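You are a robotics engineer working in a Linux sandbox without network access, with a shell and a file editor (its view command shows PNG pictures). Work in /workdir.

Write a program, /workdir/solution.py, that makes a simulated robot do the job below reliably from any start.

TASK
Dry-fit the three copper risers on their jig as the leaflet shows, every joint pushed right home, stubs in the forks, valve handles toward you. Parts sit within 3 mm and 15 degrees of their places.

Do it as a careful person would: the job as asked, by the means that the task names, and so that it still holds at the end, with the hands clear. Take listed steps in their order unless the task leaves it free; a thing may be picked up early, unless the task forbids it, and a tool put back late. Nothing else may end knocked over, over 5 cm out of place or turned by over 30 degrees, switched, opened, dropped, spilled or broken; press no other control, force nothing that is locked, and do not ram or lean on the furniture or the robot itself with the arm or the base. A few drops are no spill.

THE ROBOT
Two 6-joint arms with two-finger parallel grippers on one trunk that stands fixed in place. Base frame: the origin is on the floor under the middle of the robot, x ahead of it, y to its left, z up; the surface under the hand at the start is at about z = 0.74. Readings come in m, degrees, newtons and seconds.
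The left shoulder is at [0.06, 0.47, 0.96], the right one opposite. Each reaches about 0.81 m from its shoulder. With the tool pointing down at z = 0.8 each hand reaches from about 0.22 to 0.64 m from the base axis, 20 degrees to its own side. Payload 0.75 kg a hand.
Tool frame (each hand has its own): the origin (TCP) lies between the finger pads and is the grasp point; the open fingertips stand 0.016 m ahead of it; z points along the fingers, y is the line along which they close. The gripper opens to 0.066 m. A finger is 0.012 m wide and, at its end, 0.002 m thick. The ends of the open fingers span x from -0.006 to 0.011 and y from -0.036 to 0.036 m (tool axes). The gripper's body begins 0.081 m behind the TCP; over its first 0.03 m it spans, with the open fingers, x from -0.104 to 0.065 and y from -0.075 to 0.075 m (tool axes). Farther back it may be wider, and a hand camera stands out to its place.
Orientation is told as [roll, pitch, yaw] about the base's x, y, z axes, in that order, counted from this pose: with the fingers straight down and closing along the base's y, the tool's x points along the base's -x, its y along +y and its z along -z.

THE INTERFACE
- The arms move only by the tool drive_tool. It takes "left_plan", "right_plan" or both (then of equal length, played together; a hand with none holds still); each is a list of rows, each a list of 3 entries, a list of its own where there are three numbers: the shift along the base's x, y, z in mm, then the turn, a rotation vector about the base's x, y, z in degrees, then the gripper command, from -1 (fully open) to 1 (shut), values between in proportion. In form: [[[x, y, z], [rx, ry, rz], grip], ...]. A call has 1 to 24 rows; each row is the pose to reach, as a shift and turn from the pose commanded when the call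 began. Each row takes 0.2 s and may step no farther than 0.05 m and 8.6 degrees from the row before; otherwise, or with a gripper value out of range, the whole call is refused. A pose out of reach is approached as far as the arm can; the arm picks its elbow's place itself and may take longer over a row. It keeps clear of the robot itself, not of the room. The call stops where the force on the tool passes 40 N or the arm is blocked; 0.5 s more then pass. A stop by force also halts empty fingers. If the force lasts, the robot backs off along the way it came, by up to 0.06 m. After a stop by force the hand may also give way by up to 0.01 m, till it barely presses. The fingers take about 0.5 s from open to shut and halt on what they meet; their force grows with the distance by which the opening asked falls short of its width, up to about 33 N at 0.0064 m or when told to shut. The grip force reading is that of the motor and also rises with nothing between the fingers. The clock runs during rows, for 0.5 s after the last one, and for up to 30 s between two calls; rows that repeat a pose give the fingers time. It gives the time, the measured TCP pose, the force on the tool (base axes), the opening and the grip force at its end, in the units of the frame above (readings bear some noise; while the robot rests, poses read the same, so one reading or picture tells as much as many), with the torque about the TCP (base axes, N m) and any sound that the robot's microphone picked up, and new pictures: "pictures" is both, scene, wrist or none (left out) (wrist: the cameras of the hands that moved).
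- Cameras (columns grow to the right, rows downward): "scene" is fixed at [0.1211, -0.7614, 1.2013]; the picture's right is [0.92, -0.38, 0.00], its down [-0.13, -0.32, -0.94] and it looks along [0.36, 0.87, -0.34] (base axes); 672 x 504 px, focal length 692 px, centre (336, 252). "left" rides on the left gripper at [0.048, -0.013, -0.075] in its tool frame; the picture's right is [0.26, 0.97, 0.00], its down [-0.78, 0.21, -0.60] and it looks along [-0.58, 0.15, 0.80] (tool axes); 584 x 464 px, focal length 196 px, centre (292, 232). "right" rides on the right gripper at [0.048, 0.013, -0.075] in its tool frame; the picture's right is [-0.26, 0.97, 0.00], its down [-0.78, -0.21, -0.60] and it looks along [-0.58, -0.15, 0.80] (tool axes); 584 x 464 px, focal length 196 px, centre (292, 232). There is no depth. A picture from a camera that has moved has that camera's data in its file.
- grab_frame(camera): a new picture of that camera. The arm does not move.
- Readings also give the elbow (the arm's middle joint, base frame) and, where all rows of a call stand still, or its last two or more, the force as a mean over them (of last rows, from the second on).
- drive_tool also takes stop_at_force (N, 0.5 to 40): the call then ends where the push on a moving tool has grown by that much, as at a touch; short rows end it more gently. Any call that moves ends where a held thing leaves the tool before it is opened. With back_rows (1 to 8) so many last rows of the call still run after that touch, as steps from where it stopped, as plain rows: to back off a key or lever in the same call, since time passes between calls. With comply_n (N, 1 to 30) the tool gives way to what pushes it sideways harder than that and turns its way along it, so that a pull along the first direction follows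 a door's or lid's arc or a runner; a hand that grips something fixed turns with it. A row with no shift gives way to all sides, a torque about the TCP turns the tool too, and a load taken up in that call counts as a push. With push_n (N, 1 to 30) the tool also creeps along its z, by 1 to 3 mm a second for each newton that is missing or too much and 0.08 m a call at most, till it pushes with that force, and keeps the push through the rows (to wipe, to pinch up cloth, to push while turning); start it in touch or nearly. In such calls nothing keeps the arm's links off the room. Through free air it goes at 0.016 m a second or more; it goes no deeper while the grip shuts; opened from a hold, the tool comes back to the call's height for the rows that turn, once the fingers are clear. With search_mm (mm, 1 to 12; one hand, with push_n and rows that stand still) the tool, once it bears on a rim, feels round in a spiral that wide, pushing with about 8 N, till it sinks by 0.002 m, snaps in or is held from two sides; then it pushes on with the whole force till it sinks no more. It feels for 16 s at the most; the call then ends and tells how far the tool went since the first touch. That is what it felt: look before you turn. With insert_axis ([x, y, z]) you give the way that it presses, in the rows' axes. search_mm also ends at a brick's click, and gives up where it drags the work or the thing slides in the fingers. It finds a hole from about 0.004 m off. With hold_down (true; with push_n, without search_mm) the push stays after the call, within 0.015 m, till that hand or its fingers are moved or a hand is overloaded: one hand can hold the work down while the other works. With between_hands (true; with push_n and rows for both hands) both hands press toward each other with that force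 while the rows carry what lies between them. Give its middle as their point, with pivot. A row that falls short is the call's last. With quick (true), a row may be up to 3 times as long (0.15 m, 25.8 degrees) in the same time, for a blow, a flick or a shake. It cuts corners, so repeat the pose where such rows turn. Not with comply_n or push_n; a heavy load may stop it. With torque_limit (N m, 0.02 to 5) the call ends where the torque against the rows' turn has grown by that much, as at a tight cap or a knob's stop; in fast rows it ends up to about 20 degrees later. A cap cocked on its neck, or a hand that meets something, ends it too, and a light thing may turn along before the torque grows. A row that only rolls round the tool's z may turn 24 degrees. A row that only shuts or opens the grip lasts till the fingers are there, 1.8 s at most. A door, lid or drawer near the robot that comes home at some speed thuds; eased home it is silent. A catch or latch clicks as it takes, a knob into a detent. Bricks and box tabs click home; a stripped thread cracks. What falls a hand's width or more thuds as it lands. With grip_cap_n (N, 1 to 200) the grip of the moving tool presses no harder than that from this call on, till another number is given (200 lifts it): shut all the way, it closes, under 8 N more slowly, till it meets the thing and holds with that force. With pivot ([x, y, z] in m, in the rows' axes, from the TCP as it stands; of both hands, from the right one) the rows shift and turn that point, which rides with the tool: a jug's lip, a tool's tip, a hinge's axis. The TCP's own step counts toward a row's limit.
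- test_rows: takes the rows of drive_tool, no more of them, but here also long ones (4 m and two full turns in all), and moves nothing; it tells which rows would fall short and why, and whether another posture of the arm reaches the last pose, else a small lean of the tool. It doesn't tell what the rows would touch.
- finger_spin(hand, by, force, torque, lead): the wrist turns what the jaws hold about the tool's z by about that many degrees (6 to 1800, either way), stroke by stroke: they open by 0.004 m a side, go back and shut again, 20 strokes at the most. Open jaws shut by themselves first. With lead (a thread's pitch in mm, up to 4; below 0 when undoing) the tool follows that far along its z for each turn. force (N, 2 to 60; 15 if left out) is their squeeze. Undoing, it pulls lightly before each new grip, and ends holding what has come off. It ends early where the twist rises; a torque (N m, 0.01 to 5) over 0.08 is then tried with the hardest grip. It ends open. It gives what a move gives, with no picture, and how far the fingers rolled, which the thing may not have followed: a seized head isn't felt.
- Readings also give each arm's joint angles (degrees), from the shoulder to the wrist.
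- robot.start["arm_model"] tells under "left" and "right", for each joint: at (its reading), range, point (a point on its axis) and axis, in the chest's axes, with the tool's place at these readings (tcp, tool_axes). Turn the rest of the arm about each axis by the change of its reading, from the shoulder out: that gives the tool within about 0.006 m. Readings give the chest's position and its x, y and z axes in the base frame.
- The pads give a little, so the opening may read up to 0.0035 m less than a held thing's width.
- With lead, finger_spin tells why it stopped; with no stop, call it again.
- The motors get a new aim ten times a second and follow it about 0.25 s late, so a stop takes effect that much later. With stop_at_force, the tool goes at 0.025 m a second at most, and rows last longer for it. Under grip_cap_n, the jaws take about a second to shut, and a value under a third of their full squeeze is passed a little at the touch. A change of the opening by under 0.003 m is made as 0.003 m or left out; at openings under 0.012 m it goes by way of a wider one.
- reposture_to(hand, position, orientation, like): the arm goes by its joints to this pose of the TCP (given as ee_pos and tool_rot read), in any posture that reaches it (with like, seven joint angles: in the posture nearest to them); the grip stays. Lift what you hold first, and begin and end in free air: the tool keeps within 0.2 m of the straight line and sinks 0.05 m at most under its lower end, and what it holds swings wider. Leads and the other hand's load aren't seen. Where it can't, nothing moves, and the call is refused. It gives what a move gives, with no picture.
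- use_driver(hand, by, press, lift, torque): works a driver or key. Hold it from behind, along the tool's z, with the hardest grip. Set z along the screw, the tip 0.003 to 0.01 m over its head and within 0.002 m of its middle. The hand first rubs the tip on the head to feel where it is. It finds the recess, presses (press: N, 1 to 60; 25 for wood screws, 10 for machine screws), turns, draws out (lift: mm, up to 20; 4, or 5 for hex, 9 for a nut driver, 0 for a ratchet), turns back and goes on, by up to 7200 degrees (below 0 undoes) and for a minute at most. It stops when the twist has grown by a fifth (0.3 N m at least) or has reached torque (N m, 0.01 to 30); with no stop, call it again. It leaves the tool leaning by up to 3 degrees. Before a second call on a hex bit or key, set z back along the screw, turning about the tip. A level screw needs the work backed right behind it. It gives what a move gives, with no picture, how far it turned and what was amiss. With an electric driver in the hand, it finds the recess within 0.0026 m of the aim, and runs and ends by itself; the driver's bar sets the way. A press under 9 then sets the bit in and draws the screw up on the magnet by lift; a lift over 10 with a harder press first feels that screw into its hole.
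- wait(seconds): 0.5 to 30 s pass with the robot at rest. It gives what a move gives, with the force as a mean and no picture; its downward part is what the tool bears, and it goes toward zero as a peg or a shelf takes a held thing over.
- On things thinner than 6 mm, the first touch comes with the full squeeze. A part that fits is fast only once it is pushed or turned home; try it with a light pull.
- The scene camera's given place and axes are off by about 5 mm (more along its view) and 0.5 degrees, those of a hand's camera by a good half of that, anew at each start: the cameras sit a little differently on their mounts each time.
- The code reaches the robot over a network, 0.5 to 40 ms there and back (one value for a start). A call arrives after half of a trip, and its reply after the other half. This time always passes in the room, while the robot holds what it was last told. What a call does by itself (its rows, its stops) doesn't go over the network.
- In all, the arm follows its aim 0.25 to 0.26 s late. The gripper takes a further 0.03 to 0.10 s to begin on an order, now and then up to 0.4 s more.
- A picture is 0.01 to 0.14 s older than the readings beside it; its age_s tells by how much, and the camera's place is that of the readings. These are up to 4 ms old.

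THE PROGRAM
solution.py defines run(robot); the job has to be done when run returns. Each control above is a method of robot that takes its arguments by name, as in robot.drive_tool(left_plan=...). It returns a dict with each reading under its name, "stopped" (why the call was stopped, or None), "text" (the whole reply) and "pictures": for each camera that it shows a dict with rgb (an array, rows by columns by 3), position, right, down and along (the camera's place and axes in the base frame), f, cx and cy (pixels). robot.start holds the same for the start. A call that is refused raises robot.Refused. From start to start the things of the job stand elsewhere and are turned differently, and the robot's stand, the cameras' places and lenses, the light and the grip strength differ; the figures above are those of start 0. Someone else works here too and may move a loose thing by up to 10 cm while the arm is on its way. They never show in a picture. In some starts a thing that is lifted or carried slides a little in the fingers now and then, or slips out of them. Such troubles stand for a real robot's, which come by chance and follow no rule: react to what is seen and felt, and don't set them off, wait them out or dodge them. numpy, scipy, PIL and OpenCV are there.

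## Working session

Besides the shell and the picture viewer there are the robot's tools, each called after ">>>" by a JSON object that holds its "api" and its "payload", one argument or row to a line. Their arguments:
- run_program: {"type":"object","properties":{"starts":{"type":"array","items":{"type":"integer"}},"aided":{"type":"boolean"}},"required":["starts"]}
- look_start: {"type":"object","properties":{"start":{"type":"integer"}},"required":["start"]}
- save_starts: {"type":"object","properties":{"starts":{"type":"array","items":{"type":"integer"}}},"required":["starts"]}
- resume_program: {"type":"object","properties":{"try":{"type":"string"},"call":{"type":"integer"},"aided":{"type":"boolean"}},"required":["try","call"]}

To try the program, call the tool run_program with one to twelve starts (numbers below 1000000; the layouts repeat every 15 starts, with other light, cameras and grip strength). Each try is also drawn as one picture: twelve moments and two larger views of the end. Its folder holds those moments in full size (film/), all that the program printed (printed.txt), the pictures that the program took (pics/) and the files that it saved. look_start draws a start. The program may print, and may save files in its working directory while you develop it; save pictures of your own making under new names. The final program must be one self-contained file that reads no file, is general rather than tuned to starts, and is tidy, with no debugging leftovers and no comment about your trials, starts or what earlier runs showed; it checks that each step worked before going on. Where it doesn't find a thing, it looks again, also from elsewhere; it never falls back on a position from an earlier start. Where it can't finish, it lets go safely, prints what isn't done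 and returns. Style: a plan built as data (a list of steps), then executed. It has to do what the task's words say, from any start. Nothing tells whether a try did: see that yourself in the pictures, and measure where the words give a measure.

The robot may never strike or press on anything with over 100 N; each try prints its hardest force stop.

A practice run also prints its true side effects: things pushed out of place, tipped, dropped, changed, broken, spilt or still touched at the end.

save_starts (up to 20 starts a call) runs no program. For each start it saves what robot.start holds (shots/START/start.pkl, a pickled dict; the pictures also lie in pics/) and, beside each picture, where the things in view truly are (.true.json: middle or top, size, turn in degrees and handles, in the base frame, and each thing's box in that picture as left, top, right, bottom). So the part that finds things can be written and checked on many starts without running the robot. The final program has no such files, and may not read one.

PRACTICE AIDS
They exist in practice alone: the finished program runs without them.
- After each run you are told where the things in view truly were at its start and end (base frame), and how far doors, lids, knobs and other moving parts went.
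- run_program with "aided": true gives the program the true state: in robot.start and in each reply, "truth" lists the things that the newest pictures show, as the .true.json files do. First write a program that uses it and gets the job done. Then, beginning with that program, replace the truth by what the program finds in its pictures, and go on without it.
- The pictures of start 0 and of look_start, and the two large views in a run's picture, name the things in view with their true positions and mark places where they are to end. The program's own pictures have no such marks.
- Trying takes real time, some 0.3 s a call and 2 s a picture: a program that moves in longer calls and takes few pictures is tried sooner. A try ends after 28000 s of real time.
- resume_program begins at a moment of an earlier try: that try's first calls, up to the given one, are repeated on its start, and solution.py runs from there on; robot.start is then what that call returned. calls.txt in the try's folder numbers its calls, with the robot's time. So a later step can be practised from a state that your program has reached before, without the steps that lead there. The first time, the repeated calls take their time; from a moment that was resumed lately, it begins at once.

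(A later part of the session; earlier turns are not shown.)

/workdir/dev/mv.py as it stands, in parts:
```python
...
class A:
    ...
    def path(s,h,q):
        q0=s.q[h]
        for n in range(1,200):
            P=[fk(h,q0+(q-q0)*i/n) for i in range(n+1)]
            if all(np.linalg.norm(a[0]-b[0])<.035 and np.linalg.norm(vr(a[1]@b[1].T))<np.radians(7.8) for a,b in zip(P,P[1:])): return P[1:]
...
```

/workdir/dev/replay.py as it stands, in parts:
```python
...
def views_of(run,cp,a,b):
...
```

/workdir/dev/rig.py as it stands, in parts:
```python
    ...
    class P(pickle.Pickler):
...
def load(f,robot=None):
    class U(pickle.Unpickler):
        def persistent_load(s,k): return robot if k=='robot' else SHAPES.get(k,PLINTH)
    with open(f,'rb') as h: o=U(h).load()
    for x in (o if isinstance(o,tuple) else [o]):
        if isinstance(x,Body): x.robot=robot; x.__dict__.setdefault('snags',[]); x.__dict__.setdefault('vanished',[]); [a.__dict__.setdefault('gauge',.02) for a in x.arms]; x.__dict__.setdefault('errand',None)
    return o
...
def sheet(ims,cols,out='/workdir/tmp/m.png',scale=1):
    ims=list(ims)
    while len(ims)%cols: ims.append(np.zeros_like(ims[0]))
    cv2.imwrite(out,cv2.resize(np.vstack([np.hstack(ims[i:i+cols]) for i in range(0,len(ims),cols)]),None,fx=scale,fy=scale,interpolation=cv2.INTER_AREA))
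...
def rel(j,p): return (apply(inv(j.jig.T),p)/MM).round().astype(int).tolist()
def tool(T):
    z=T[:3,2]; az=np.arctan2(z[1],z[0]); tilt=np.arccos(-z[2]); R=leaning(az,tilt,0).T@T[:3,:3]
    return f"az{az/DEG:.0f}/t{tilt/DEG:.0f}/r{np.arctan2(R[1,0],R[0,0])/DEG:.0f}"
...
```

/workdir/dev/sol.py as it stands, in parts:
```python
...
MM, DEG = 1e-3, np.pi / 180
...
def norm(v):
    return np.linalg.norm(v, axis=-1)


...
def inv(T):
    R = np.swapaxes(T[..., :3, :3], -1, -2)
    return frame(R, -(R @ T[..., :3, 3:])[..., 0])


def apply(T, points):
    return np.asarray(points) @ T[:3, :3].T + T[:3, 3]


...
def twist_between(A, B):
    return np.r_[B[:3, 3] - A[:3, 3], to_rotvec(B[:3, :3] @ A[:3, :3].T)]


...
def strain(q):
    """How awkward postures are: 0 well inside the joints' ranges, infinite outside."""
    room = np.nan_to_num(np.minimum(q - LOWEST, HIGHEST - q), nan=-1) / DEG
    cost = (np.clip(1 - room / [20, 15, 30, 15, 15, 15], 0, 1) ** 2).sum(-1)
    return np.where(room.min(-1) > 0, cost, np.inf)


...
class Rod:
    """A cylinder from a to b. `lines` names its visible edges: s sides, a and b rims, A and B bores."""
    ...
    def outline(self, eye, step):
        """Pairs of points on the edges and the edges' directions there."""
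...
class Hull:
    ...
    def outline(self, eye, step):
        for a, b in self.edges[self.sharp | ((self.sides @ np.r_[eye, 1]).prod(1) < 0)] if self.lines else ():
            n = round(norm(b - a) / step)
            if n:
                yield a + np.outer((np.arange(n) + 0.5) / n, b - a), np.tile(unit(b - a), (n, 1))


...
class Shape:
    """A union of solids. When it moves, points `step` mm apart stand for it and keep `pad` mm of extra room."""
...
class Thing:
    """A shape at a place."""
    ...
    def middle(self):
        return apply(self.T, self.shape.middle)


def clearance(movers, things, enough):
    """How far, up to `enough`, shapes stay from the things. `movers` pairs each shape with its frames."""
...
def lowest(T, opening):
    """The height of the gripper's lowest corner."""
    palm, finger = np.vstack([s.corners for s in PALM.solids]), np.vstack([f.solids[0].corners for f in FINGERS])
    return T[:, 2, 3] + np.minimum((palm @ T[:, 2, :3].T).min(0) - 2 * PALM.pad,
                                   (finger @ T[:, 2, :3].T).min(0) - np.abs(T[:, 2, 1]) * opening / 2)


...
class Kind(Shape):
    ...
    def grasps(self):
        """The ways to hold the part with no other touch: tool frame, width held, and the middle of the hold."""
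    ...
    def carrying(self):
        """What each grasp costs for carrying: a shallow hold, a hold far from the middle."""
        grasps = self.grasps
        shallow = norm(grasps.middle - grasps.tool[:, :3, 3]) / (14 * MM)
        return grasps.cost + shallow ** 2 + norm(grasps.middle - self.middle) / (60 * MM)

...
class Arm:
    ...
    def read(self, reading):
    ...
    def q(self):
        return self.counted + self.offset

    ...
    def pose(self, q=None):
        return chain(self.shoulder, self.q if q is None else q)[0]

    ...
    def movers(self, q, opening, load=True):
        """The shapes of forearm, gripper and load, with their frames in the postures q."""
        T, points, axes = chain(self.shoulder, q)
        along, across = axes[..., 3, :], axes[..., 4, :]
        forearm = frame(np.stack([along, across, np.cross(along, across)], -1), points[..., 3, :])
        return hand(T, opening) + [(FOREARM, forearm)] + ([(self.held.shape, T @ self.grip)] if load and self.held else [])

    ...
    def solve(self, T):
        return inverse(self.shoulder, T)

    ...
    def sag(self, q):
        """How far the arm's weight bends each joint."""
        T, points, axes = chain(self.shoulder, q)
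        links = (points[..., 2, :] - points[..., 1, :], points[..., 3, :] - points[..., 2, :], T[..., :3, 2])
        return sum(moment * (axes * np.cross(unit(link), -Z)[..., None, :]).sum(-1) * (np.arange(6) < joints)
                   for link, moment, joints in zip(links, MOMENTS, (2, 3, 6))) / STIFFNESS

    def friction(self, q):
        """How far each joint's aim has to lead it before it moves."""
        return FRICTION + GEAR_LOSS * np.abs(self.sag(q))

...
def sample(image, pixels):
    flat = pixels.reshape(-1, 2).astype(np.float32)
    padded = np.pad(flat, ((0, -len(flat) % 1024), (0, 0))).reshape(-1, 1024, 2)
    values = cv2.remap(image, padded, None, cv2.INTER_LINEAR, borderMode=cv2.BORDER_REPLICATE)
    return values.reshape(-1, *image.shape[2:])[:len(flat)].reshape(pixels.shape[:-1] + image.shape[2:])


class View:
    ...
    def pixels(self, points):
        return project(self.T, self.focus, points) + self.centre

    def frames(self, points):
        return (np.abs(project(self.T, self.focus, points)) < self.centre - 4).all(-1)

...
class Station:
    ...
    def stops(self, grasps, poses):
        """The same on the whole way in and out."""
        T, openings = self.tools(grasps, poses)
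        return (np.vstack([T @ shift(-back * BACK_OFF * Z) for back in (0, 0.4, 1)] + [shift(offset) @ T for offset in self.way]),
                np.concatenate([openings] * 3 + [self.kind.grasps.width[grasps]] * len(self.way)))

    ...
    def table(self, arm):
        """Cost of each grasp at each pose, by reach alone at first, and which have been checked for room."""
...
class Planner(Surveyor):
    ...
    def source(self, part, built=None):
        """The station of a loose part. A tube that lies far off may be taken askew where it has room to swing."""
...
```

View /workdir/runs/045_start50/film.png

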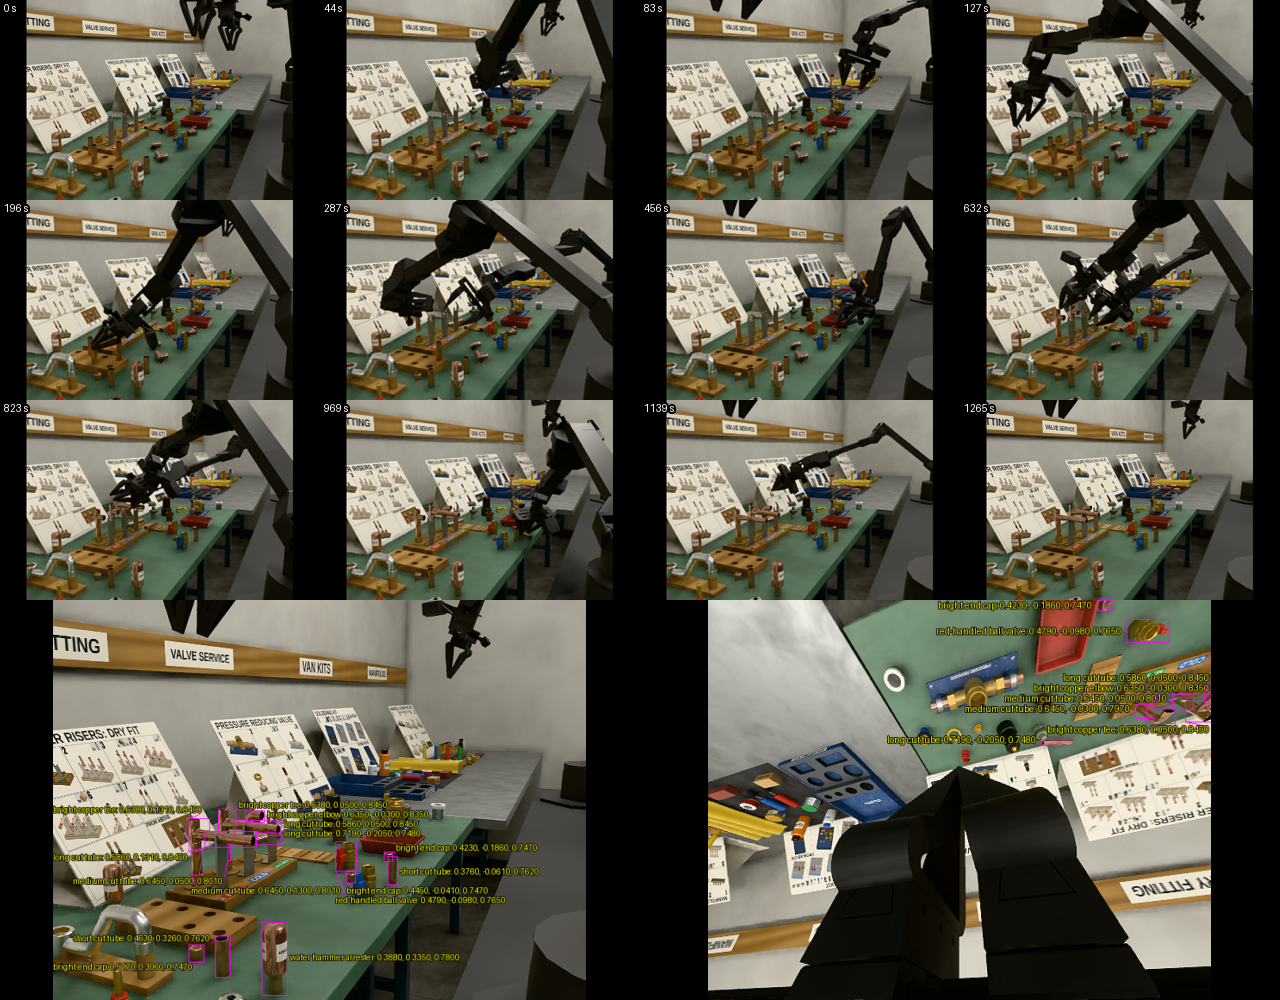

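```bash
cd /workdir && cat > tmp/o1.py <<'E'
import sys; sys.path.insert(0,'/workdir/dev')
from rig import *
j=load(sys.argv[1]); P=np.array(eval(sys.argv[2]))*MM
part=min(j.loose,key=lambda p:norm(p.middle[:2]-P)); print(part.name,part.middle/MM, rel(j,part.middle))
st=j.source(part); arm=j.right if P[1]<0 else j.left
print('skews',np.unique(st.skews/DEG))
cost,chk=st.table(arm); raw=cost.copy()
G=np.nonzero(np.isfinite(cost).any(1))[0]
rows=[]
for g in G:
    for p in np.nonzero(np.isfinite(cost[g]))[0]:
        T,op=st.stops(np.array([g]),np.array([p])); q=arm.solve(T)
        if not np.isfinite(strain(q)).all(): continue
        mv=arm.movers(q,op,False); rooms=[(clearance(mv,[t],7*MM).min(),t.name,i) for i,t in enumerate(st.fixed+st.movable)]
        r=min(rooms); gr=part.shape.grasps[g]
        rows.append((raw[g,p]+part.shape.carrying[g]+strain(q).max()-strain(q)[0],f"hold {gr.middle[2]/MM:.0f} at {(apply(st.poses[p],gr.middle)/MM).round()} d{norm(gr.middle-gr.tool[:3,3])/MM:.0f} skew {st.skews[p]/DEG:.0f} {tool(T[0])} q {(q[0]/DEG).round()} room {r[0]/MM:.1f} {r[1]}{r[2]} low {lowest((inv(j.bench)@T[:1]),op[:1])[0]/MM:.1f}"))
for c,s in sorted(rows)[:int(sys.argv[3])]: print(f'{c:.1f}',s)
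E
OMP_NUM_THREADS=1 python3 tmp/o1.py runs/045_start50/cp0472.pkl '(677,-165)' 45
```

```text
long tube [ 682.88 -159.74  750.47] [31, -216, -9]
skews [-45. -30. -15.   0.  15.  30.  45.]
4.2 hold 40 at [ 682. -167.  750.] d12 skew -15 az64/t50/r-0 q [ 16.  69.  46.  58.  43. -85.] room -22.7 furniture12 low 1.8
4.2 hold 54 at [ 682. -166.  750.] d12 skew -15 az64/t50/r-0 q [ 16.  69.  46.  58.  43. -85.] room -22.9 furniture11 low 1.8
4.2 hold 61 at [ 680. -173.  750.] d12 skew -15 az64/t50/r-0 q [ 15.  68.  48.  59.  43. -87.] room -25.5 furniture12 low 1.8
4.2 hold 33 at [ 680. -174.  750.] d12 skew -15 az64/t50/r-0 q [ 15.  68.  48.  59.  43. -87.] room -25.7 furniture12 low 1.8
4.2 hold 68 at [ 679. -180.  750.] d12 skew -15 az64/t50/r-0 q [ 15.  67.  50.  59.  43. -88.] room -28.7 furniture12 low 1.8
4.2 hold 26 at [ 679. -181.  750.] d12 skew -15 az64/t50/r-0 q [ 15.  67.  50.  60.  43. -88.] room -28.7 furniture12 low 1.8
4.3 hold 75 at [ 678. -187.  750.] d12 skew -15 az64/t50/r-0 q [ 14.  66.  51.  60.  43. -90.] room -31.3 furniture12 low 1.8
4.3 hold 19 at [ 678. -188.  750.] d12 skew -15 az64/t50/r-0 q [ 14.  66.  52.  60.  43. -90.] room -32.3 furniture12 low 1.8
4.3 hold 82 at [ 677. -194.  750.] d12 skew -15 az64/t50/r-0 q [ 13.  66.  53.  61.  43. -91.] room -35.4 furniture12 low 1.8
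4.3 hold 12 at [ 676. -195.  750.] d12 skew -15 az64/t50/r-0 q [ 13.  66.  53.  61.  43. -91.] room -36.0 furniture12 low 1.8
4.4 hold 89 at [ 675. -201.  750.] d12 skew -15 az64/t50/r-0 q [ 13.  65.  54.  62.  43. -93.] room -39.1 furniture12 low 1.7
4.4 hold 12 at [ 676. -195.  750.] d12 skew -15 az64/t40/r-0 q [ 15.  67.  45.  42.  48. -72.] room -23.2 furniture12 low 1.9
4.4 hold 12 at [ 676. -195.  750.] d12 skew -15 az64/t40/r180 q [ 15.  67.  45.  42.  48. 108.] room -57.8 furniture12 low 1.9
4.4 hold 82 at [ 677. -194.  750.] d12 skew -15 az64/t40/r-0 q [ 15.  67.  45.  41.  48. -72.] room -22.2 furniture12 low 1.9
4.4 hold 82 at [ 677. -194.  750.] d12 skew -15 az64/t40/r-180 q [ 15.  67.  45.  41.  48. 108.] room -57.5 furniture12 low 1.9
4.4 hold 89 at [ 675. -201.  750.] d12 skew -15 az64/t40/r-0 q [ 15.  66.  47.  42.  47. -74.] room -29.0 furniture12 low 1.9
4.4 hold 89 at [ 675. -201.  750.] d12 skew -15 az64/t40/r-180 q [ 15.  66.  47.  42.  47. 106.] room -63.6 furniture12 low 1.9
4.4 hold 19 at [ 678. -188.  750.] d12 skew -15 az64/t40/r-0 q [ 16.  68.  43.  41.  48. -71.] room -22.3 furniture11 low 1.9
4.4 hold 19 at [ 678. -188.  750.] d12 skew -15 az64/t40/r180 q [ 16.  68.  43.  41.  48. 109.] room -57.2 furniture12 low 1.9
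4.4 hold 75 at [ 678. -187.  750.] d12 skew -15 az64/t40/r-0 q [ 16.  68.  43.  41.  48. -71.] room -22.9 furniture11 low 1.9
4.4 hold 75 at [ 678. -187.  750.] d12 skew -15 az64/t40/r-180 q [ 16.  68.  43.  41.  48. 109.] room -56.3 furniture12 low 1.9
4.5 hold 26 at [ 679. -181.  750.] d12 skew -15 az64/t40/r-0 q [ 16.  69.  41.  40.  48. -69.] room -22.9 furniture11 low 1.9
4.5 hold 26 at [ 679. -181.  750.] d12 skew -15 az64/t40/r180 q [ 16.  69.  41.  40.  48. 111.] room -50.4 furniture12 low 1.9
4.5 hold 68 at [ 679. -180.  750.] d12 skew -15 az64/t40/r-0 q [ 17.  69.  40.  40.  49. -69.] room -22.7 furniture11 low 1.9
4.5 hold 68 at [ 679. -180.  750.] d12 skew -15 az64/t40/r-180 q [ 17.  69.  40.  40.  49. 111.] room -49.4 furniture12 low 1.9
5.3 hold 47 at [ 683. -160.  750.] d12 skew -30 az49/t50/r-0 q [ 20.  63.  59.  63.  25. -81.] room -22.8 furniture11 low 1.9
5.3 hold 47 at [ 683. -159.  750.] d12 skew -30 az49/t50/r-0 q [ 20.  63.  59.  63.  25. -80.] room -22.8 furniture11 low 1.9
5.4 hold 54 at [ 682. -166.  750.] d12 skew -30 az49/t50/r-0 q [ 19.  62.  60.  65.  25. -83.] room -23.0 furniture11 low 1.8
5.4 hold 40 at [ 682. -167.  750.] d12 skew -30 az49/t50/r-0 q [ 19.  62.  60.  65.  25. -83.] room -23.0 furniture11 low 1.8
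5.4 hold 47 at [ 683. -160.  750.] d12 skew -30 az49/t40/r-0 q [ 21.  65.  49.  33.  34. -51.] room -21.4 furniture11 low 2.0
5.4 hold 47 at [ 683. -160.  750.] d12 skew -30 az49/t40/r180 q [ 21.  65.  49.  33.  34. 129.] room -22.6 furniture11 low 2.0
5.4 hold 47 at [ 683. -159.  750.] d12 skew -30 az49/t40/r-0 q [ 21.  65.  48.  33.  34. -50.] room -20.4 furniture11 low 2.0
5.4 hold 47 at [ 683. -159.  750.] d12 skew -30 az49/t40/r-180 q [ 21.  65.  48.  33.  34. 130.] room -21.6 furniture11 low 2.0
5.4 hold 54 at [ 682. -166.  750.] d12 skew -30 az49/t40/r-0 q [ 21.  64.  50.  34.  34. -52.] room -22.7 furniture11 low 2.0
5.4 hold 54 at [ 682. -166.  750.] d12 skew -30 az49/t40/r-180 q [ 21.  64.  50.  34.  34. 128.] room -21.8 furniture11 low 2.0
5.4 hold 40 at [ 682. -167.  750.] d12 skew -30 az49/t40/r-0 q [ 20.  64.  51.  34.  34. -53.] room -22.3 furniture11 low 2.0
5.4 hold 40 at [ 682. -167.  750.] d12 skew -30 az49/t40/r180 q [ 20.  64.  51.  34.  34. 127.] room -22.8 furniture11 low 2.0
5.4 hold 61 at [ 680. -173.  750.] d12 skew -30 az49/t50/r-0 q [ 19.  62.  62.  66.  25. -85.] room -22.8 furniture11 low 1.8
5.5 hold 54 at [ 684. -153.  751.] d12 skew -30 az49/t50/r-0 q [ 20.  64.  57.  61.  25. -78.] room -23.0 furniture11 low 1.9
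5.5 hold 33 at [ 680. -174.  750.] d12 skew -30 az49/t50/r-0 q [ 19.  61.  62.  67.  26. -85.] room -23.0 furniture11 low 1.8
5.5 hold 61 at [ 680. -173.  750.] d12 skew -30 az49/t40/r-0 q [ 20.  63.  52.  36.  33. -54.] room -22.9 furniture11 low 2.0
5.5 hold 61 at [ 680. -173.  750.] d12 skew -30 az49/t40/r-180 q [ 20.  63.  52.  36.  33. 126.] room -24.8 furniture12 low 2.0
5.5 hold 33 at [ 680. -174.  750.] d12 skew -30 az49/t40/r-0 q [ 20.  63.  53.  36.  33. -54.] room -22.1 furniture11 low 2.0
5.5 hold 33 at [ 680. -174.  750.] d12 skew -30 az49/t40/r180 q [ 20.  63.  53.  36.  33. 126.] room -25.8 furniture12 low 2.0
5.5 hold 40 at [ 684. -152.  751.] d12 skew -30 az49/t50/r-0 q [ 21.  64.  57.  61.  25. -78.] room -22.8 furniture11 low 1.9
```

```bash
cd /workdir && ls runs/045_start50/pics | head -40 | tr '\n' ' '; cat src/d_vision.py
```

```text
000_left.json 000_left.png 000_right.json 000_right.png 000_scene.json 000_scene.png 004_left.json 004_left.png 006_left.json 006_left.png 009_left.json 009_left.png 011_left.json 011_left.png 015_left.json 015_left.png 018_left.json 018_left.png 020_left.json 020_left.png 023_left.json 023_left.png 025_left.json 025_left.png 028_left.json 028_left.png 032_right.json 032_right.png 035_right.json 035_right.png 037_right.json 037_right.png 040_right.json 040_right.png 044_right.json 044_right.png 047_right.json 047_right.png 049_right.json 049_right.png 

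# ---------------------------------------------------------------- pictures

CELL, GRAIN = 2.5 * MM, 0.45 * MM
TONES = np.float32([[0.2, 1.6, 0.5], [0.2, -1.6, 0.5], [0.2, 0, -1]])


def project(T, focus, points):
    """Where a camera at T sees points, in pixels from the picture's centre."""
    local = placed(inv(T), points)
    return focus * local[..., :2] / np.maximum(local[..., 2:], 1e-4)


def sample(image, pixels):
    flat = pixels.reshape(-1, 2).astype(np.float32)
    padded = np.pad(flat, ((0, -len(flat) % 1024), (0, 0))).reshape(-1, 1024, 2)
    values = cv2.remap(image, padded, None, cv2.INTER_LINEAR, borderMode=cv2.BORDER_REPLICATE)
    return values.reshape(-1, *image.shape[2:])[:len(flat)].reshape(pixels.shape[:-1] + image.shape[2:])


class View:
    """A hand camera's picture, where it was taken from, and the parts of the robot that stood in it."""

    def __init__(self, picture, arm, other):
        self.rgb, self.focus, self.centre = picture["rgb"], picture["f"], np.array([picture["cx"], picture["cy"]]) - 0.5
        self.arm, self.counted, self.T = arm, arm.counted, arm.camera()
        self.screens = arm.things()[1:3] + other.things()

    @cached_property
    def colours(self):
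        return cv2.GaussianBlur(self.rgb.astype(np.float32), (0, 0), 0.6) + 20

    @property
    def tones(self):
        return np.log(self.colours) @ TONES

    @property
    def eye(self):
        return self.T[:3, 3]

    def pixels(self, points):
        return project(self.T, self.focus, points) + self.centre

    def frames(self, points):
        return (np.abs(project(self.T, self.focus, points)) < self.centre - 4).all(-1)

    def covered(self, things):
        """The pixels that show these things."""
        mask = np.zeros(self.rgb.shape[:2], np.uint8)
        for thing in things:
            for solid in thing.shape.solids:
                corners = apply(thing.T, solid.corners)
                if (apply(inv(self.T), corners)[:, 2] > 5 * MM).all():
                    cv2.fillConvexPoly(mask, cv2.convexHull(self.pixels(corners).clip(-3e4, 3e4).astype(np.int32)), 1)
        return mask

    @cached_property
    def unscreened(self):
        return 1 - cv2.dilate(self.covered(self.screens), np.ones((7, 7)))

    def mat_share(self, part):
        """How much of a part's place in the picture has the green of the bare mat."""
        _, redness, warmth = (np.log(self.colours[self.covered([part]) * self.unscreened > 0]) @ TONES).T
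        return ((redness < -0.15) & (warmth > -0.25)).sum() / (len(redness) + 20)

    def like_most(self, mask, near, far):
        """How much each pixel is like the usual colour within a mask."""
        if mask.sum() < 200:
            return np.zeros(mask.shape, np.float32)
        tones = self.tones
        apart = norm((tones - np.median(tones[mask][::7], axis=0)) * np.float32([0.2, 1, 1]))
        return np.clip((far - apart) / (far - near), 0, 1) * self.unscreened

    def from_above(self, image, T, size):
        """An image of this view, thrown on a chart of `size` cells in the xy plane of T."""
        K = np.array([[self.focus, 0, self.centre[0]], [0, self.focus, self.centre[1]], [0, 0, 1]])
        H = K @ (inv(self.T) @ T)[:3, [1, 0, 3]] * (CELL, CELL, 1)
        ahead = H[2, 0] * np.arange(size[1]) + H[2, 1] * np.arange(size[0])[:, None] + H[2, 2] > 0.02
        return ahead * cv2.warpPerspective(np.float32(image), H, size[::-1], flags=cv2.INTER_LINEAR | cv2.WARP_INVERSE_MAP)

    def edges(self, thing, things, reach, step):
        """Search across a thing's visible outline, in steps of a pixel or, close up, of GRAIN.

        Gives the outline's points, their steps per metre, and the offsets and strengths of the edges near them.
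        """
        points, directions = thing.shape.outline(thing.T, self.eye, step)
        seen = self.frames(points)
        for screens, grow in (([thing], -0.25 * MM), (self.screens, 1.5 * MM), ([t for t in things if t is not thing], 0)):
            if seen.any():
                seen[seen] = ~hidden(points[seen], self.eye, screens, grow)
        if seen.sum() < 3:
            return None
        points, at = points[seen], self.pixels(points[seen])
        along = unit(self.pixels(points + 1e-4 * directions[seen]) - at)
        across = along[:, ::-1] * (1, -1)
        gain = np.stack([((self.pixels(points + 1e-4 * e) - at) * across).sum(1) / 1e-4 for e in np.eye(3)], 1)
        coarse = np.maximum(norm(gain) * GRAIN, 1)[:, None]
        steps, across, gain = np.arange(-reach - 1, reach + 1.25, 0.5), across * coarse, gain / coarse
        line = at[:, None] + steps[:, None] * across[:, None]
        colours = sum(sample(self.colours, line + k * along[:, None]) for k in (-1, 0, 1)) / 3
        slope = norm((colours[:, 2:] - colours[:, :-2]) / uniform_filter1d(colours, 17, 1, mode="nearest")[:, 1:-1] @ TONES)
        before, here, after = slope[:, :-2], slope[:, 1:-1], slope[:, 2:]
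        peak = (here >= before) & (here > after)
        offsets = steps[2:-2] + peak * 0.25 * (before - after) / np.minimum(before - 2 * here + after, -1e-6)
        return points, gain, offsets, peak * here ** 2 / (here ** 2 + 0.06 ** 2)


def spread(axes, mm, degrees, lever=(0, 0, 0)):
    """Root of a frame's covariance: shifts along and turns about the axes, through a point at `lever` from it."""
    root = block_diag(axes * np.multiply(mm, MM), axes * np.multiply(degrees, DEG))
    root[:3, 3:] = np.cross(lever, root[3:, 3:].T).T
    return root


def fit(views, things, loose, landmarks=(), shaky=(1, 0.25), reach=15):
    """Move the loose things (each with its spread), and the views a little, till outlines lie on edges.

    Tells for each loose thing the share of its outline that was found.
    """
    movers = list(loose) + views
    roots = list(loose.values()) + [spread(np.eye(3), *shaky)] * len(views)
    starts, state = [m.T for m in movers], np.zeros(6 * len(movers))
    slots = {m: slice(6 * i, 6 * i + 6) for i, m in enumerate(movers)}
    for span in (reach, 4):
        rows = []
        for view, thing in itertools.product(views, [*loose, *landmarks]):
            found = view.edges(thing, things, span, (1.5 if thing in loose else 4) * MM)
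            if found:
                points, gain, offsets, weights = found
                J = np.zeros((len(points), len(state)))
                for m, sign in ((view, -1), (thing, 1)):
                    if m in slots:
                        J[:, slots[m]] = sign * np.c_[gain, np.cross(points - m.T[:3, 3], gain)] @ roots[movers.index(m)]
                rows.append((J, offsets, weights, np.full(len(J), movers.index(thing) if thing in loose else -1), [view] * len(J)))
        if not rows:
            return dict.fromkeys(loose, 0)
        J, offsets, weights, owner, seer = map(np.concatenate, zip(*rows))

        def relax(step, use, part, blurs):
            j, o, w, step = J[use], offsets[use], weights[use], step.copy()
            for blur in blurs:
                misses = o - (j @ step)[:, None]
                pull = w * np.exp(-0.5 * (misses / blur) ** 2)
                total = pull.sum(1)
                scaled = j[:, part].T * (0.5 / (total + 0.2))
                H = (scaled * total) @ j[:, part] + np.eye(len(scaled))
                step[part] += np.linalg.solve(H, scaled @ (pull * misses).sum(1) - (state + step)[part])
            return np.log1p(5 * total.clip(max=1)).sum() - ((state + step)[part] ** 2).sum(), step, total

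        step = relax(0 * state, owner < 0, slice(None), (2, 2, 1.5, 1.5, 1, 1) if span == reach else (1,))[1]
        for i, thing in enumerate(loose if span == reach else ()):
            use, shifts = owner == i, np.arange(-span, span + 0.1, 0.25)
            use &= use.cumsum() % (use.sum() // 1000 + 1) == 0
            merit = np.log1p(5 * (weights[use, :, None] * np.exp(-0.3 * (offsets[use, :, None] - shifts) ** 2)).max(1))
            for trusted in (None, *views) if len(views) == 2 else (None,):
                j = J[use & (seer == trusted)][:, slots[thing]]
                guesses, scatter = np.tile(step, (1200, 1)), np.linalg.cholesky(np.linalg.inv(np.eye(6) + 0.1 * j.T @ j))
                guesses[1:, slots[thing]] += 1.4 * RNG.normal(size=(1199, 6)) @ scatter.T
                at = np.clip(np.rint((guesses @ J[use].T + span) * 4), 0, len(shifts) - 1).astype(int)
                score = merit[np.arange(use.sum()), at].sum(1) - (guesses ** 2).sum(1)
                step = max((relax(guess, use, slots[thing], (1.5, 1.5, 1, 1, 0.8, 0.8, 0.8))
                            for guess in [step, *guesses[np.argsort(-score)[:8]]]), key=lambda result: result[0])[1]
        _, step, total = relax(step, owner > -2, slice(None), (1, 1, 0.8, 0.8, 0.7, 0.7))
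        state = state + step
        for m, start, root in zip(movers, starts, roots):
            m.T = twisted(start, root @ state[slots[m]])
    return {thing: total[owner == i].clip(max=1).sum() / ((owner == i).sum() + 5) for i, thing in enumerate(loose)}
```

```bash
cd /workdir && OMP_NUM_THREADS=1 python3 tmp/o1.py runs/045_start50/cp0472.pkl '(677,-165)' 4500 | awk '{for(i=1;i<=NF;i++) if($i=="room" && $(i+1)>-8) print}' | head -60; ls runs/045_start50/pics | grep right.png | tr '\n' ' ' | cut -c1-700; cat dev/replay.py
```

```text
6.2 hold 26 at [ 687. -139.  751.] d12 skew -30 az49/t40/r-0 q [ 23.  69.  41.  29.  37. -45.] room -7.1 furniture11 low 2.1
7.2 hold 54 at [ 684. -153.  751.] d12 skew -45 az34/t40/r-0 q [ 25.  63.  53.  14.  25. -20.] room -5.1 furniture11 low 2.0
7.2 hold 40 at [ 684. -152.  751.] d12 skew -45 az34/t40/r-0 q [ 25.  63.  53.  14.  25. -20.] room -4.1 furniture11 low 2.0
7.3 hold 61 at [ 685. -146.  751.] d12 skew -45 az34/t40/r-0 q [ 26.  64.  51.  13.  26. -19.] room -2.2 furniture11 low 2.1
7.4 hold 33 at [ 686. -145.  751.] d12 skew -45 az34/t40/r-0 q [ 26.  64.  50.  13.  26. -18.] room -2.2 furniture11 low 2.1
7.5 hold 40 at [ 682. -167.  750.] d12 skew -45 az34/t30/r-0 q [ 24.  67.  40.   7.  43. -14.] room -3.8 furniture11 low 2.4
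7.5 hold 54 at [ 682. -166.  750.] d12 skew -45 az34/t30/r0 q [ 25.  67.  40.   7.  43. -14.] room -3.5 furniture11 low 2.4
7.5 hold 68 at [ 687. -140.  751.] d12 skew -45 az34/t40/r-0 q [ 26.  65.  48.  12.  27. -17.] room -2.2 furniture11 low 2.1
7.6 hold 26 at [ 687. -139.  751.] d12 skew -45 az34/t40/r-0 q [ 26.  65.  48.  12.  27. -17.] room -1.9 furniture11 low 2.1
7.6 hold 47 at [ 683. -160.  750.] d12 skew -45 az34/t30/r-0 q [ 25.  69.  37.   7.  45. -13.] room -1.7 furniture4 low 2.4
7.7 hold 47 at [ 683. -159.  750.] d12 skew -45 az34/t30/r0 q [ 25.  69.  36.   7.  45. -13.] room -1.6 furniture4 low 2.4
7.8 hold 75 at [ 688. -133.  751.] d12 skew -45 az34/t40/r-0 q [ 27.  66.  46.  11.  28. -15.] room 0.1 furniture4 low 2.1
7.8 hold 19 at [ 688. -132.  751.] d12 skew -45 az34/t40/r-0 q [ 27.  67.  45.  10.  29. -15.] room 0.3 furniture4 low 2.1
8.1 hold 82 at [ 689. -126.  751.] d12 skew -45 az34/t40/r-0 q [ 27.  68.  43.   9.  30. -14.] room 1.2 furniture4 low 2.1
8.1 hold 12 at [ 689. -125.  751.] d12 skew -45 az34/t40/r-0 q [ 27.  68.  42.   9.  30. -13.] room 1.2 furniture4 low 2.1
8.1 hold 75 at [ 688. -133.  751.] d12 skew -45 az34/t40/r180 q [ 27.  66.  46.  11.  28. 165.] room -6.6 furniture11 low 2.1
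8.2 hold 19 at [ 688. -132.  751.] d12 skew -45 az34/t40/r-180 q [ 27.  67.  45.  10.  29. 165.] room -5.6 furniture11 low 2.1
8.5 hold 89 at [ 691. -119.  751.] d12 skew -45 az34/t40/r-0 q [ 28.  69.  40.   8.  31. -12.] room 2.3 furniture4 low 2.1
8.6 hold 82 at [ 689. -126.  751.] d12 skew -45 az34/t40/r180 q [ 27.  68.  43.   9.  30. 166.] room -2.4 furniture11 low 2.1
8.6 hold 12 at [ 689. -125.  751.] d12 skew -45 az34/t40/r-180 q [ 27.  68.  42.   9.  30. 167.] room -1.8 furniture11 low 2.1
9.1 hold 89 at [ 691. -119.  751.] d12 skew -45 az34/t40/r180 q [ 28.  69.  40.   8.  31. 168.] room 0.8 furniture11 low 2.1
000_right.png 032_right.png 035_right.png 037_right.png 040_right.png 044_right.png 047_right.png 049_right.png 052_right.png 054_right.png 057_right.png 083_right.png 085_right.png 108_right.png 111_right.png 116_right.png 124_right.png 129_right.png 148_right.png 151_right.png 155_right.png 163_right.png 168_right.png 192_right.png 200_right.png 204_right.png 208_right.png 214_right.png 219_right.png 226_right.png 252_right.png 255_right.png 258_right.png 263_right.png 269_right.png 315_right.png 318_right.png 325_right.png 330_right.png 336_right.png 357_right.png 366_right.png 369_right.png 372_right.png 379_right.png 387_right.png 397_right.png 400_right.png 426_right.png 433_right.png 
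from trial import *
import json
def views_of(run,cp,a,b):
    "job at a checkpoint, and the views taken in calls a..b"
    d=f'/workdir/runs/{run}'; log=pickle.load(open(d+'/log.pkl','rb')); j=load(f'{d}/cp{cp:04d}.pkl'); V=[]
    for arm in j.arms: arm.held=None
    P=sorted(glob.glob(d+'/pics/*.png'))[3:]; P.sort(key=lambda p:int(os.path.basename(p).split('_')[0])); i=-1
    for n in range(1,b+1):
        name,k,r=log[n-1]; i+=name=='grab_frame'
        if 'left_ee_pos' in r and n>a-30:
            for arm in j.arms: arm.read(r)
        if name=='grab_frame' and n>=a:
            c=k['camera']; assert c in P[i]; m=json.load(open(P[i][:-3]+'json')); arm=getattr(j,c)
            m['rgb']=cv2.imread(P[i])[...,::-1].copy(); v=View(m,arm,j.other(arm)); v.n=n; V.append(v)
    return j,V,next(x[2]['truth'] for x in log[:b][::-1] if x[2].get('truth'))
```

```bash
cd /workdir && cat > tmp/o2.py <<'E'
import sys; sys.path.insert(0,'/workdir/dev')
from replay import *
j,V,_=views_of('045_start50',472,30,75)
V=[v for v in V if v.arm.name=='right']
print([v.n for v in V])
P=apply(j.jig.T,np.array([-20,-320,0])*MM)
V=sorted([v for v in V if v.frames(P)],key=lambda v:norm(v.eye-P))[:4]
ims=[]
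for v in V:
    im=cv2.resize(v.rgb[...,::-1],None,fx=3,fy=3,interpolation=cv2.INTER_CUBIC)
    for t in j.fixtures[4:]:
        for s in t.shape.solids:
            for a,b in s.edges:
                pts=apply(t.T,np.linspace(a,b,80)); pts=pts[v.frames(pts)]
                for u in ((v.pixels(pts)+.5)*3).astype(int): im[u[1]:u[1]+2,u[0]:u[0]+2]=(255,0,255)
    u=np.clip(v.pixels(P).astype(int)-120,0,[584-240,464-240])*3
    ims.append(im[u[1]:u[1]+720,u[0]:u[0]+720])
sheet(ims,2)
E
OMP_NUM_THREADS=1 python3 tmp/o2.py
```

```text
[31, 34, 36, 38, 40, 42, 44, 63, 65]
```

View /workdir/tmp/m.png

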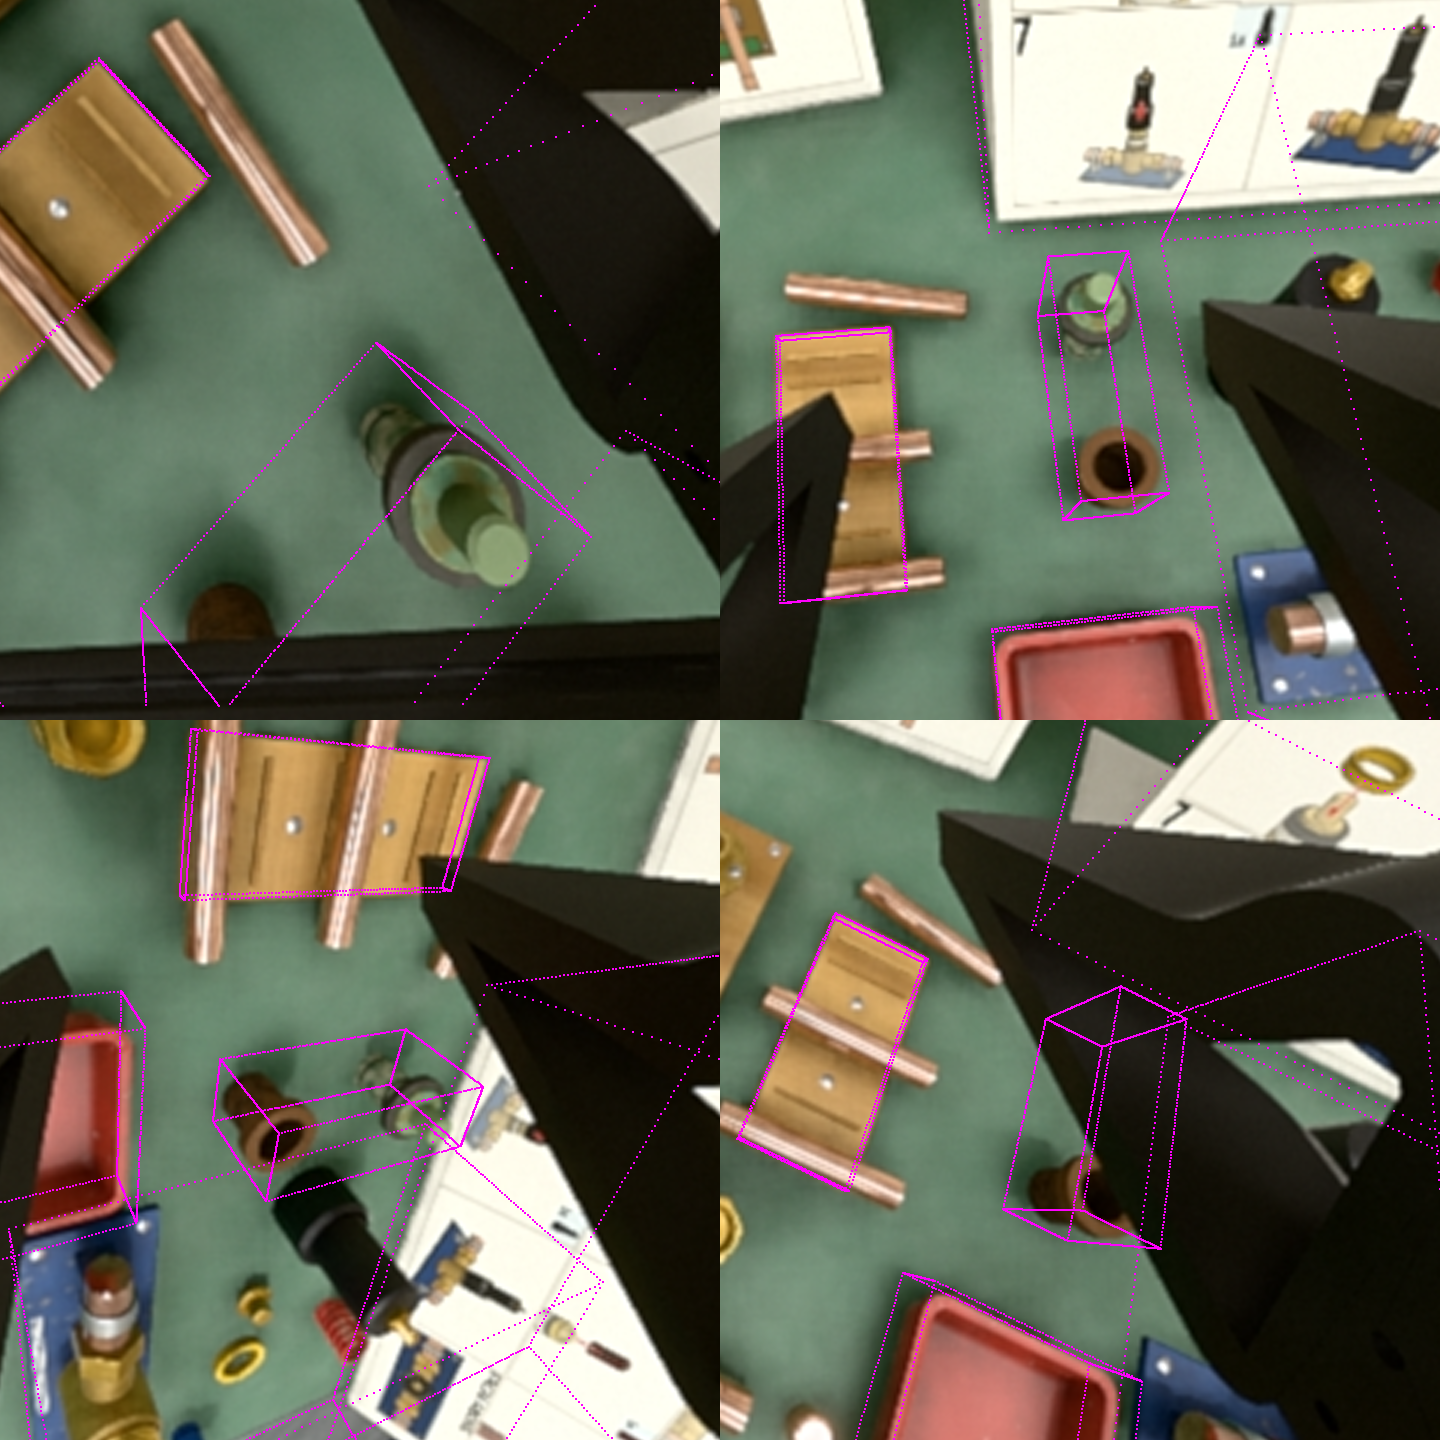

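```bash
cd /workdir && cat > tmp/o3.py <<'E'
import sys; sys.path.insert(0,'/workdir/dev')
from rig import *
j=load('runs/045_start50/cp0472.pkl'); arm=j.right; arm.held=None
for run,n in [('040_start13',369),('044_start39',104),('044_start39',256),('045_start50',481),('045_start54',494)]:
    L=pickle.load(open(f'/workdir/runs/{run}/log.pkl','rb'))
    arm.read(L[n-1][2]); d=twist_between(arm.pose(arm.counted),arm.pose(arm.counted-arm.sag(arm.counted)))
    P=[(i+1,r['right_ee_pos']) for i,(_,k,r) in enumerate(L) if 'right_joint angles' in r and 'right_plan' in k and np.abs(np.array(r['right_joint angles'])-[0,-20,0,100,0,80,0]).max()<7 and len(k['right_plan'])>3]
    print(run,n,'sag',(d[:3]/MM).round(1),(d[3:]/DEG).round(1),'friction',(arm.friction(arm.counted)/DEG).round(2))
    print('   before',np.mean([p for i,p in P if i<n],0)*1e3,np.std([p for i,p in P if i<n],0)*1e3,'after',np.mean([p for i,p in P if i>n and (n!=104 or i<256)],0)*1e3)
E
OMP_NUM_THREADS=1 python3 tmp/o3.py
cat > tmp/o2.py <<'E'
import sys; sys.path.insert(0,'/workdir/dev')
from replay import *
ims=[]
for run,cp in (('045_start50',472),('045_start54',487)):
    j,V,_=views_of(run,cp,30,75)
    V=[v for v in V if v.arm.name=='right']
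    P=apply(j.jig.T,np.array([-40,-320,10])*MM)
    V=sorted([v for v in V if v.frames(P) and sample(v.unscreened,v.pixels(P[None])).all()],key=lambda v:norm(v.eye-P))[:3]
    T=[Thing('a',Shape(Rod((0,-320,-18),(0,-320,26),32),Rod((0,-320,26),(0,-320,46),12),Rod((-80,-320,-18),(-80,-320,20),32)),j.jig.T)]
    for v in V:
        im=cv2.resize(v.rgb[...,::-1],None,fx=3,fy=3,interpolation=cv2.INTER_CUBIC)
        pts=T[0].shape.outline(j.jig.T,v.eye,1*MM)[0]; pts=pts[v.frames(pts)]
        for u in ((v.pixels(pts)+.5)*3).astype(int): im[u[1]:u[1]+2,u[0]:u[0]+2]=(255,0,255)
        u=np.clip(v.pixels(P).astype(int)-90,0,[584-180,464-180])*3
        ims.append(im[u[1]:u[1]+540,u[0]:u[0]+540])
sheet(ims,3)
E
OMP_NUM_THREADS=1 python3 tmp/o2.py
```

```text
040_start13 369 sag [ 2.9  2.8 20. ] [ 1.5 -1.5 -0. ] friction [0.26 0.9  0.36 0.08 0.06 0.27]
   before [ 380.87 -470.17 1125.7 ] [4.14 2.13 1.23] after [ 384.12 -467.34 1142.65]
044_start39 104 sag [ 3.3  4.  26.1] [ 1.9 -1.5 -0.1] friction [0.26 0.96 0.36 0.08 0.06 0.27]
   before [ 381.52 -468.93 1127.58] [4.03 1.15 0.9 ] after [ 385.26 -466.44 1147.48]
044_start39 256 sag [ 3.7  3.3 25.6] [ 1.4 -1.8  0.1] friction [0.26 0.97 0.36 0.08 0.06 0.27]
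   before [ 383.6  -467.54 1138.63] [3.28 1.57 9.91] after [ 384.25 -466.54 1123.26]
045_start50 481 sag [ 6.7  3.4 24.9] [ 1.1 -2.1 -0. ] friction [0.26 0.96 0.36 0.08 0.06 0.27]
   before [ 373.01 -472.   1122.69] [1.86 0.75 1.4 ] after [ 374.52 -474.31 1117.96]
045_start54 494 sag [ 5.9  2.  18.4] [ 0.6 -1.9 -0. ] friction [0.26 0.9  0.36 0.08 0.06 0.27]
   before [ 382.82 -467.75 1127.3 ] [2.48 1.28 0.76] after [ 388.61 -465.31 1142.62]
```

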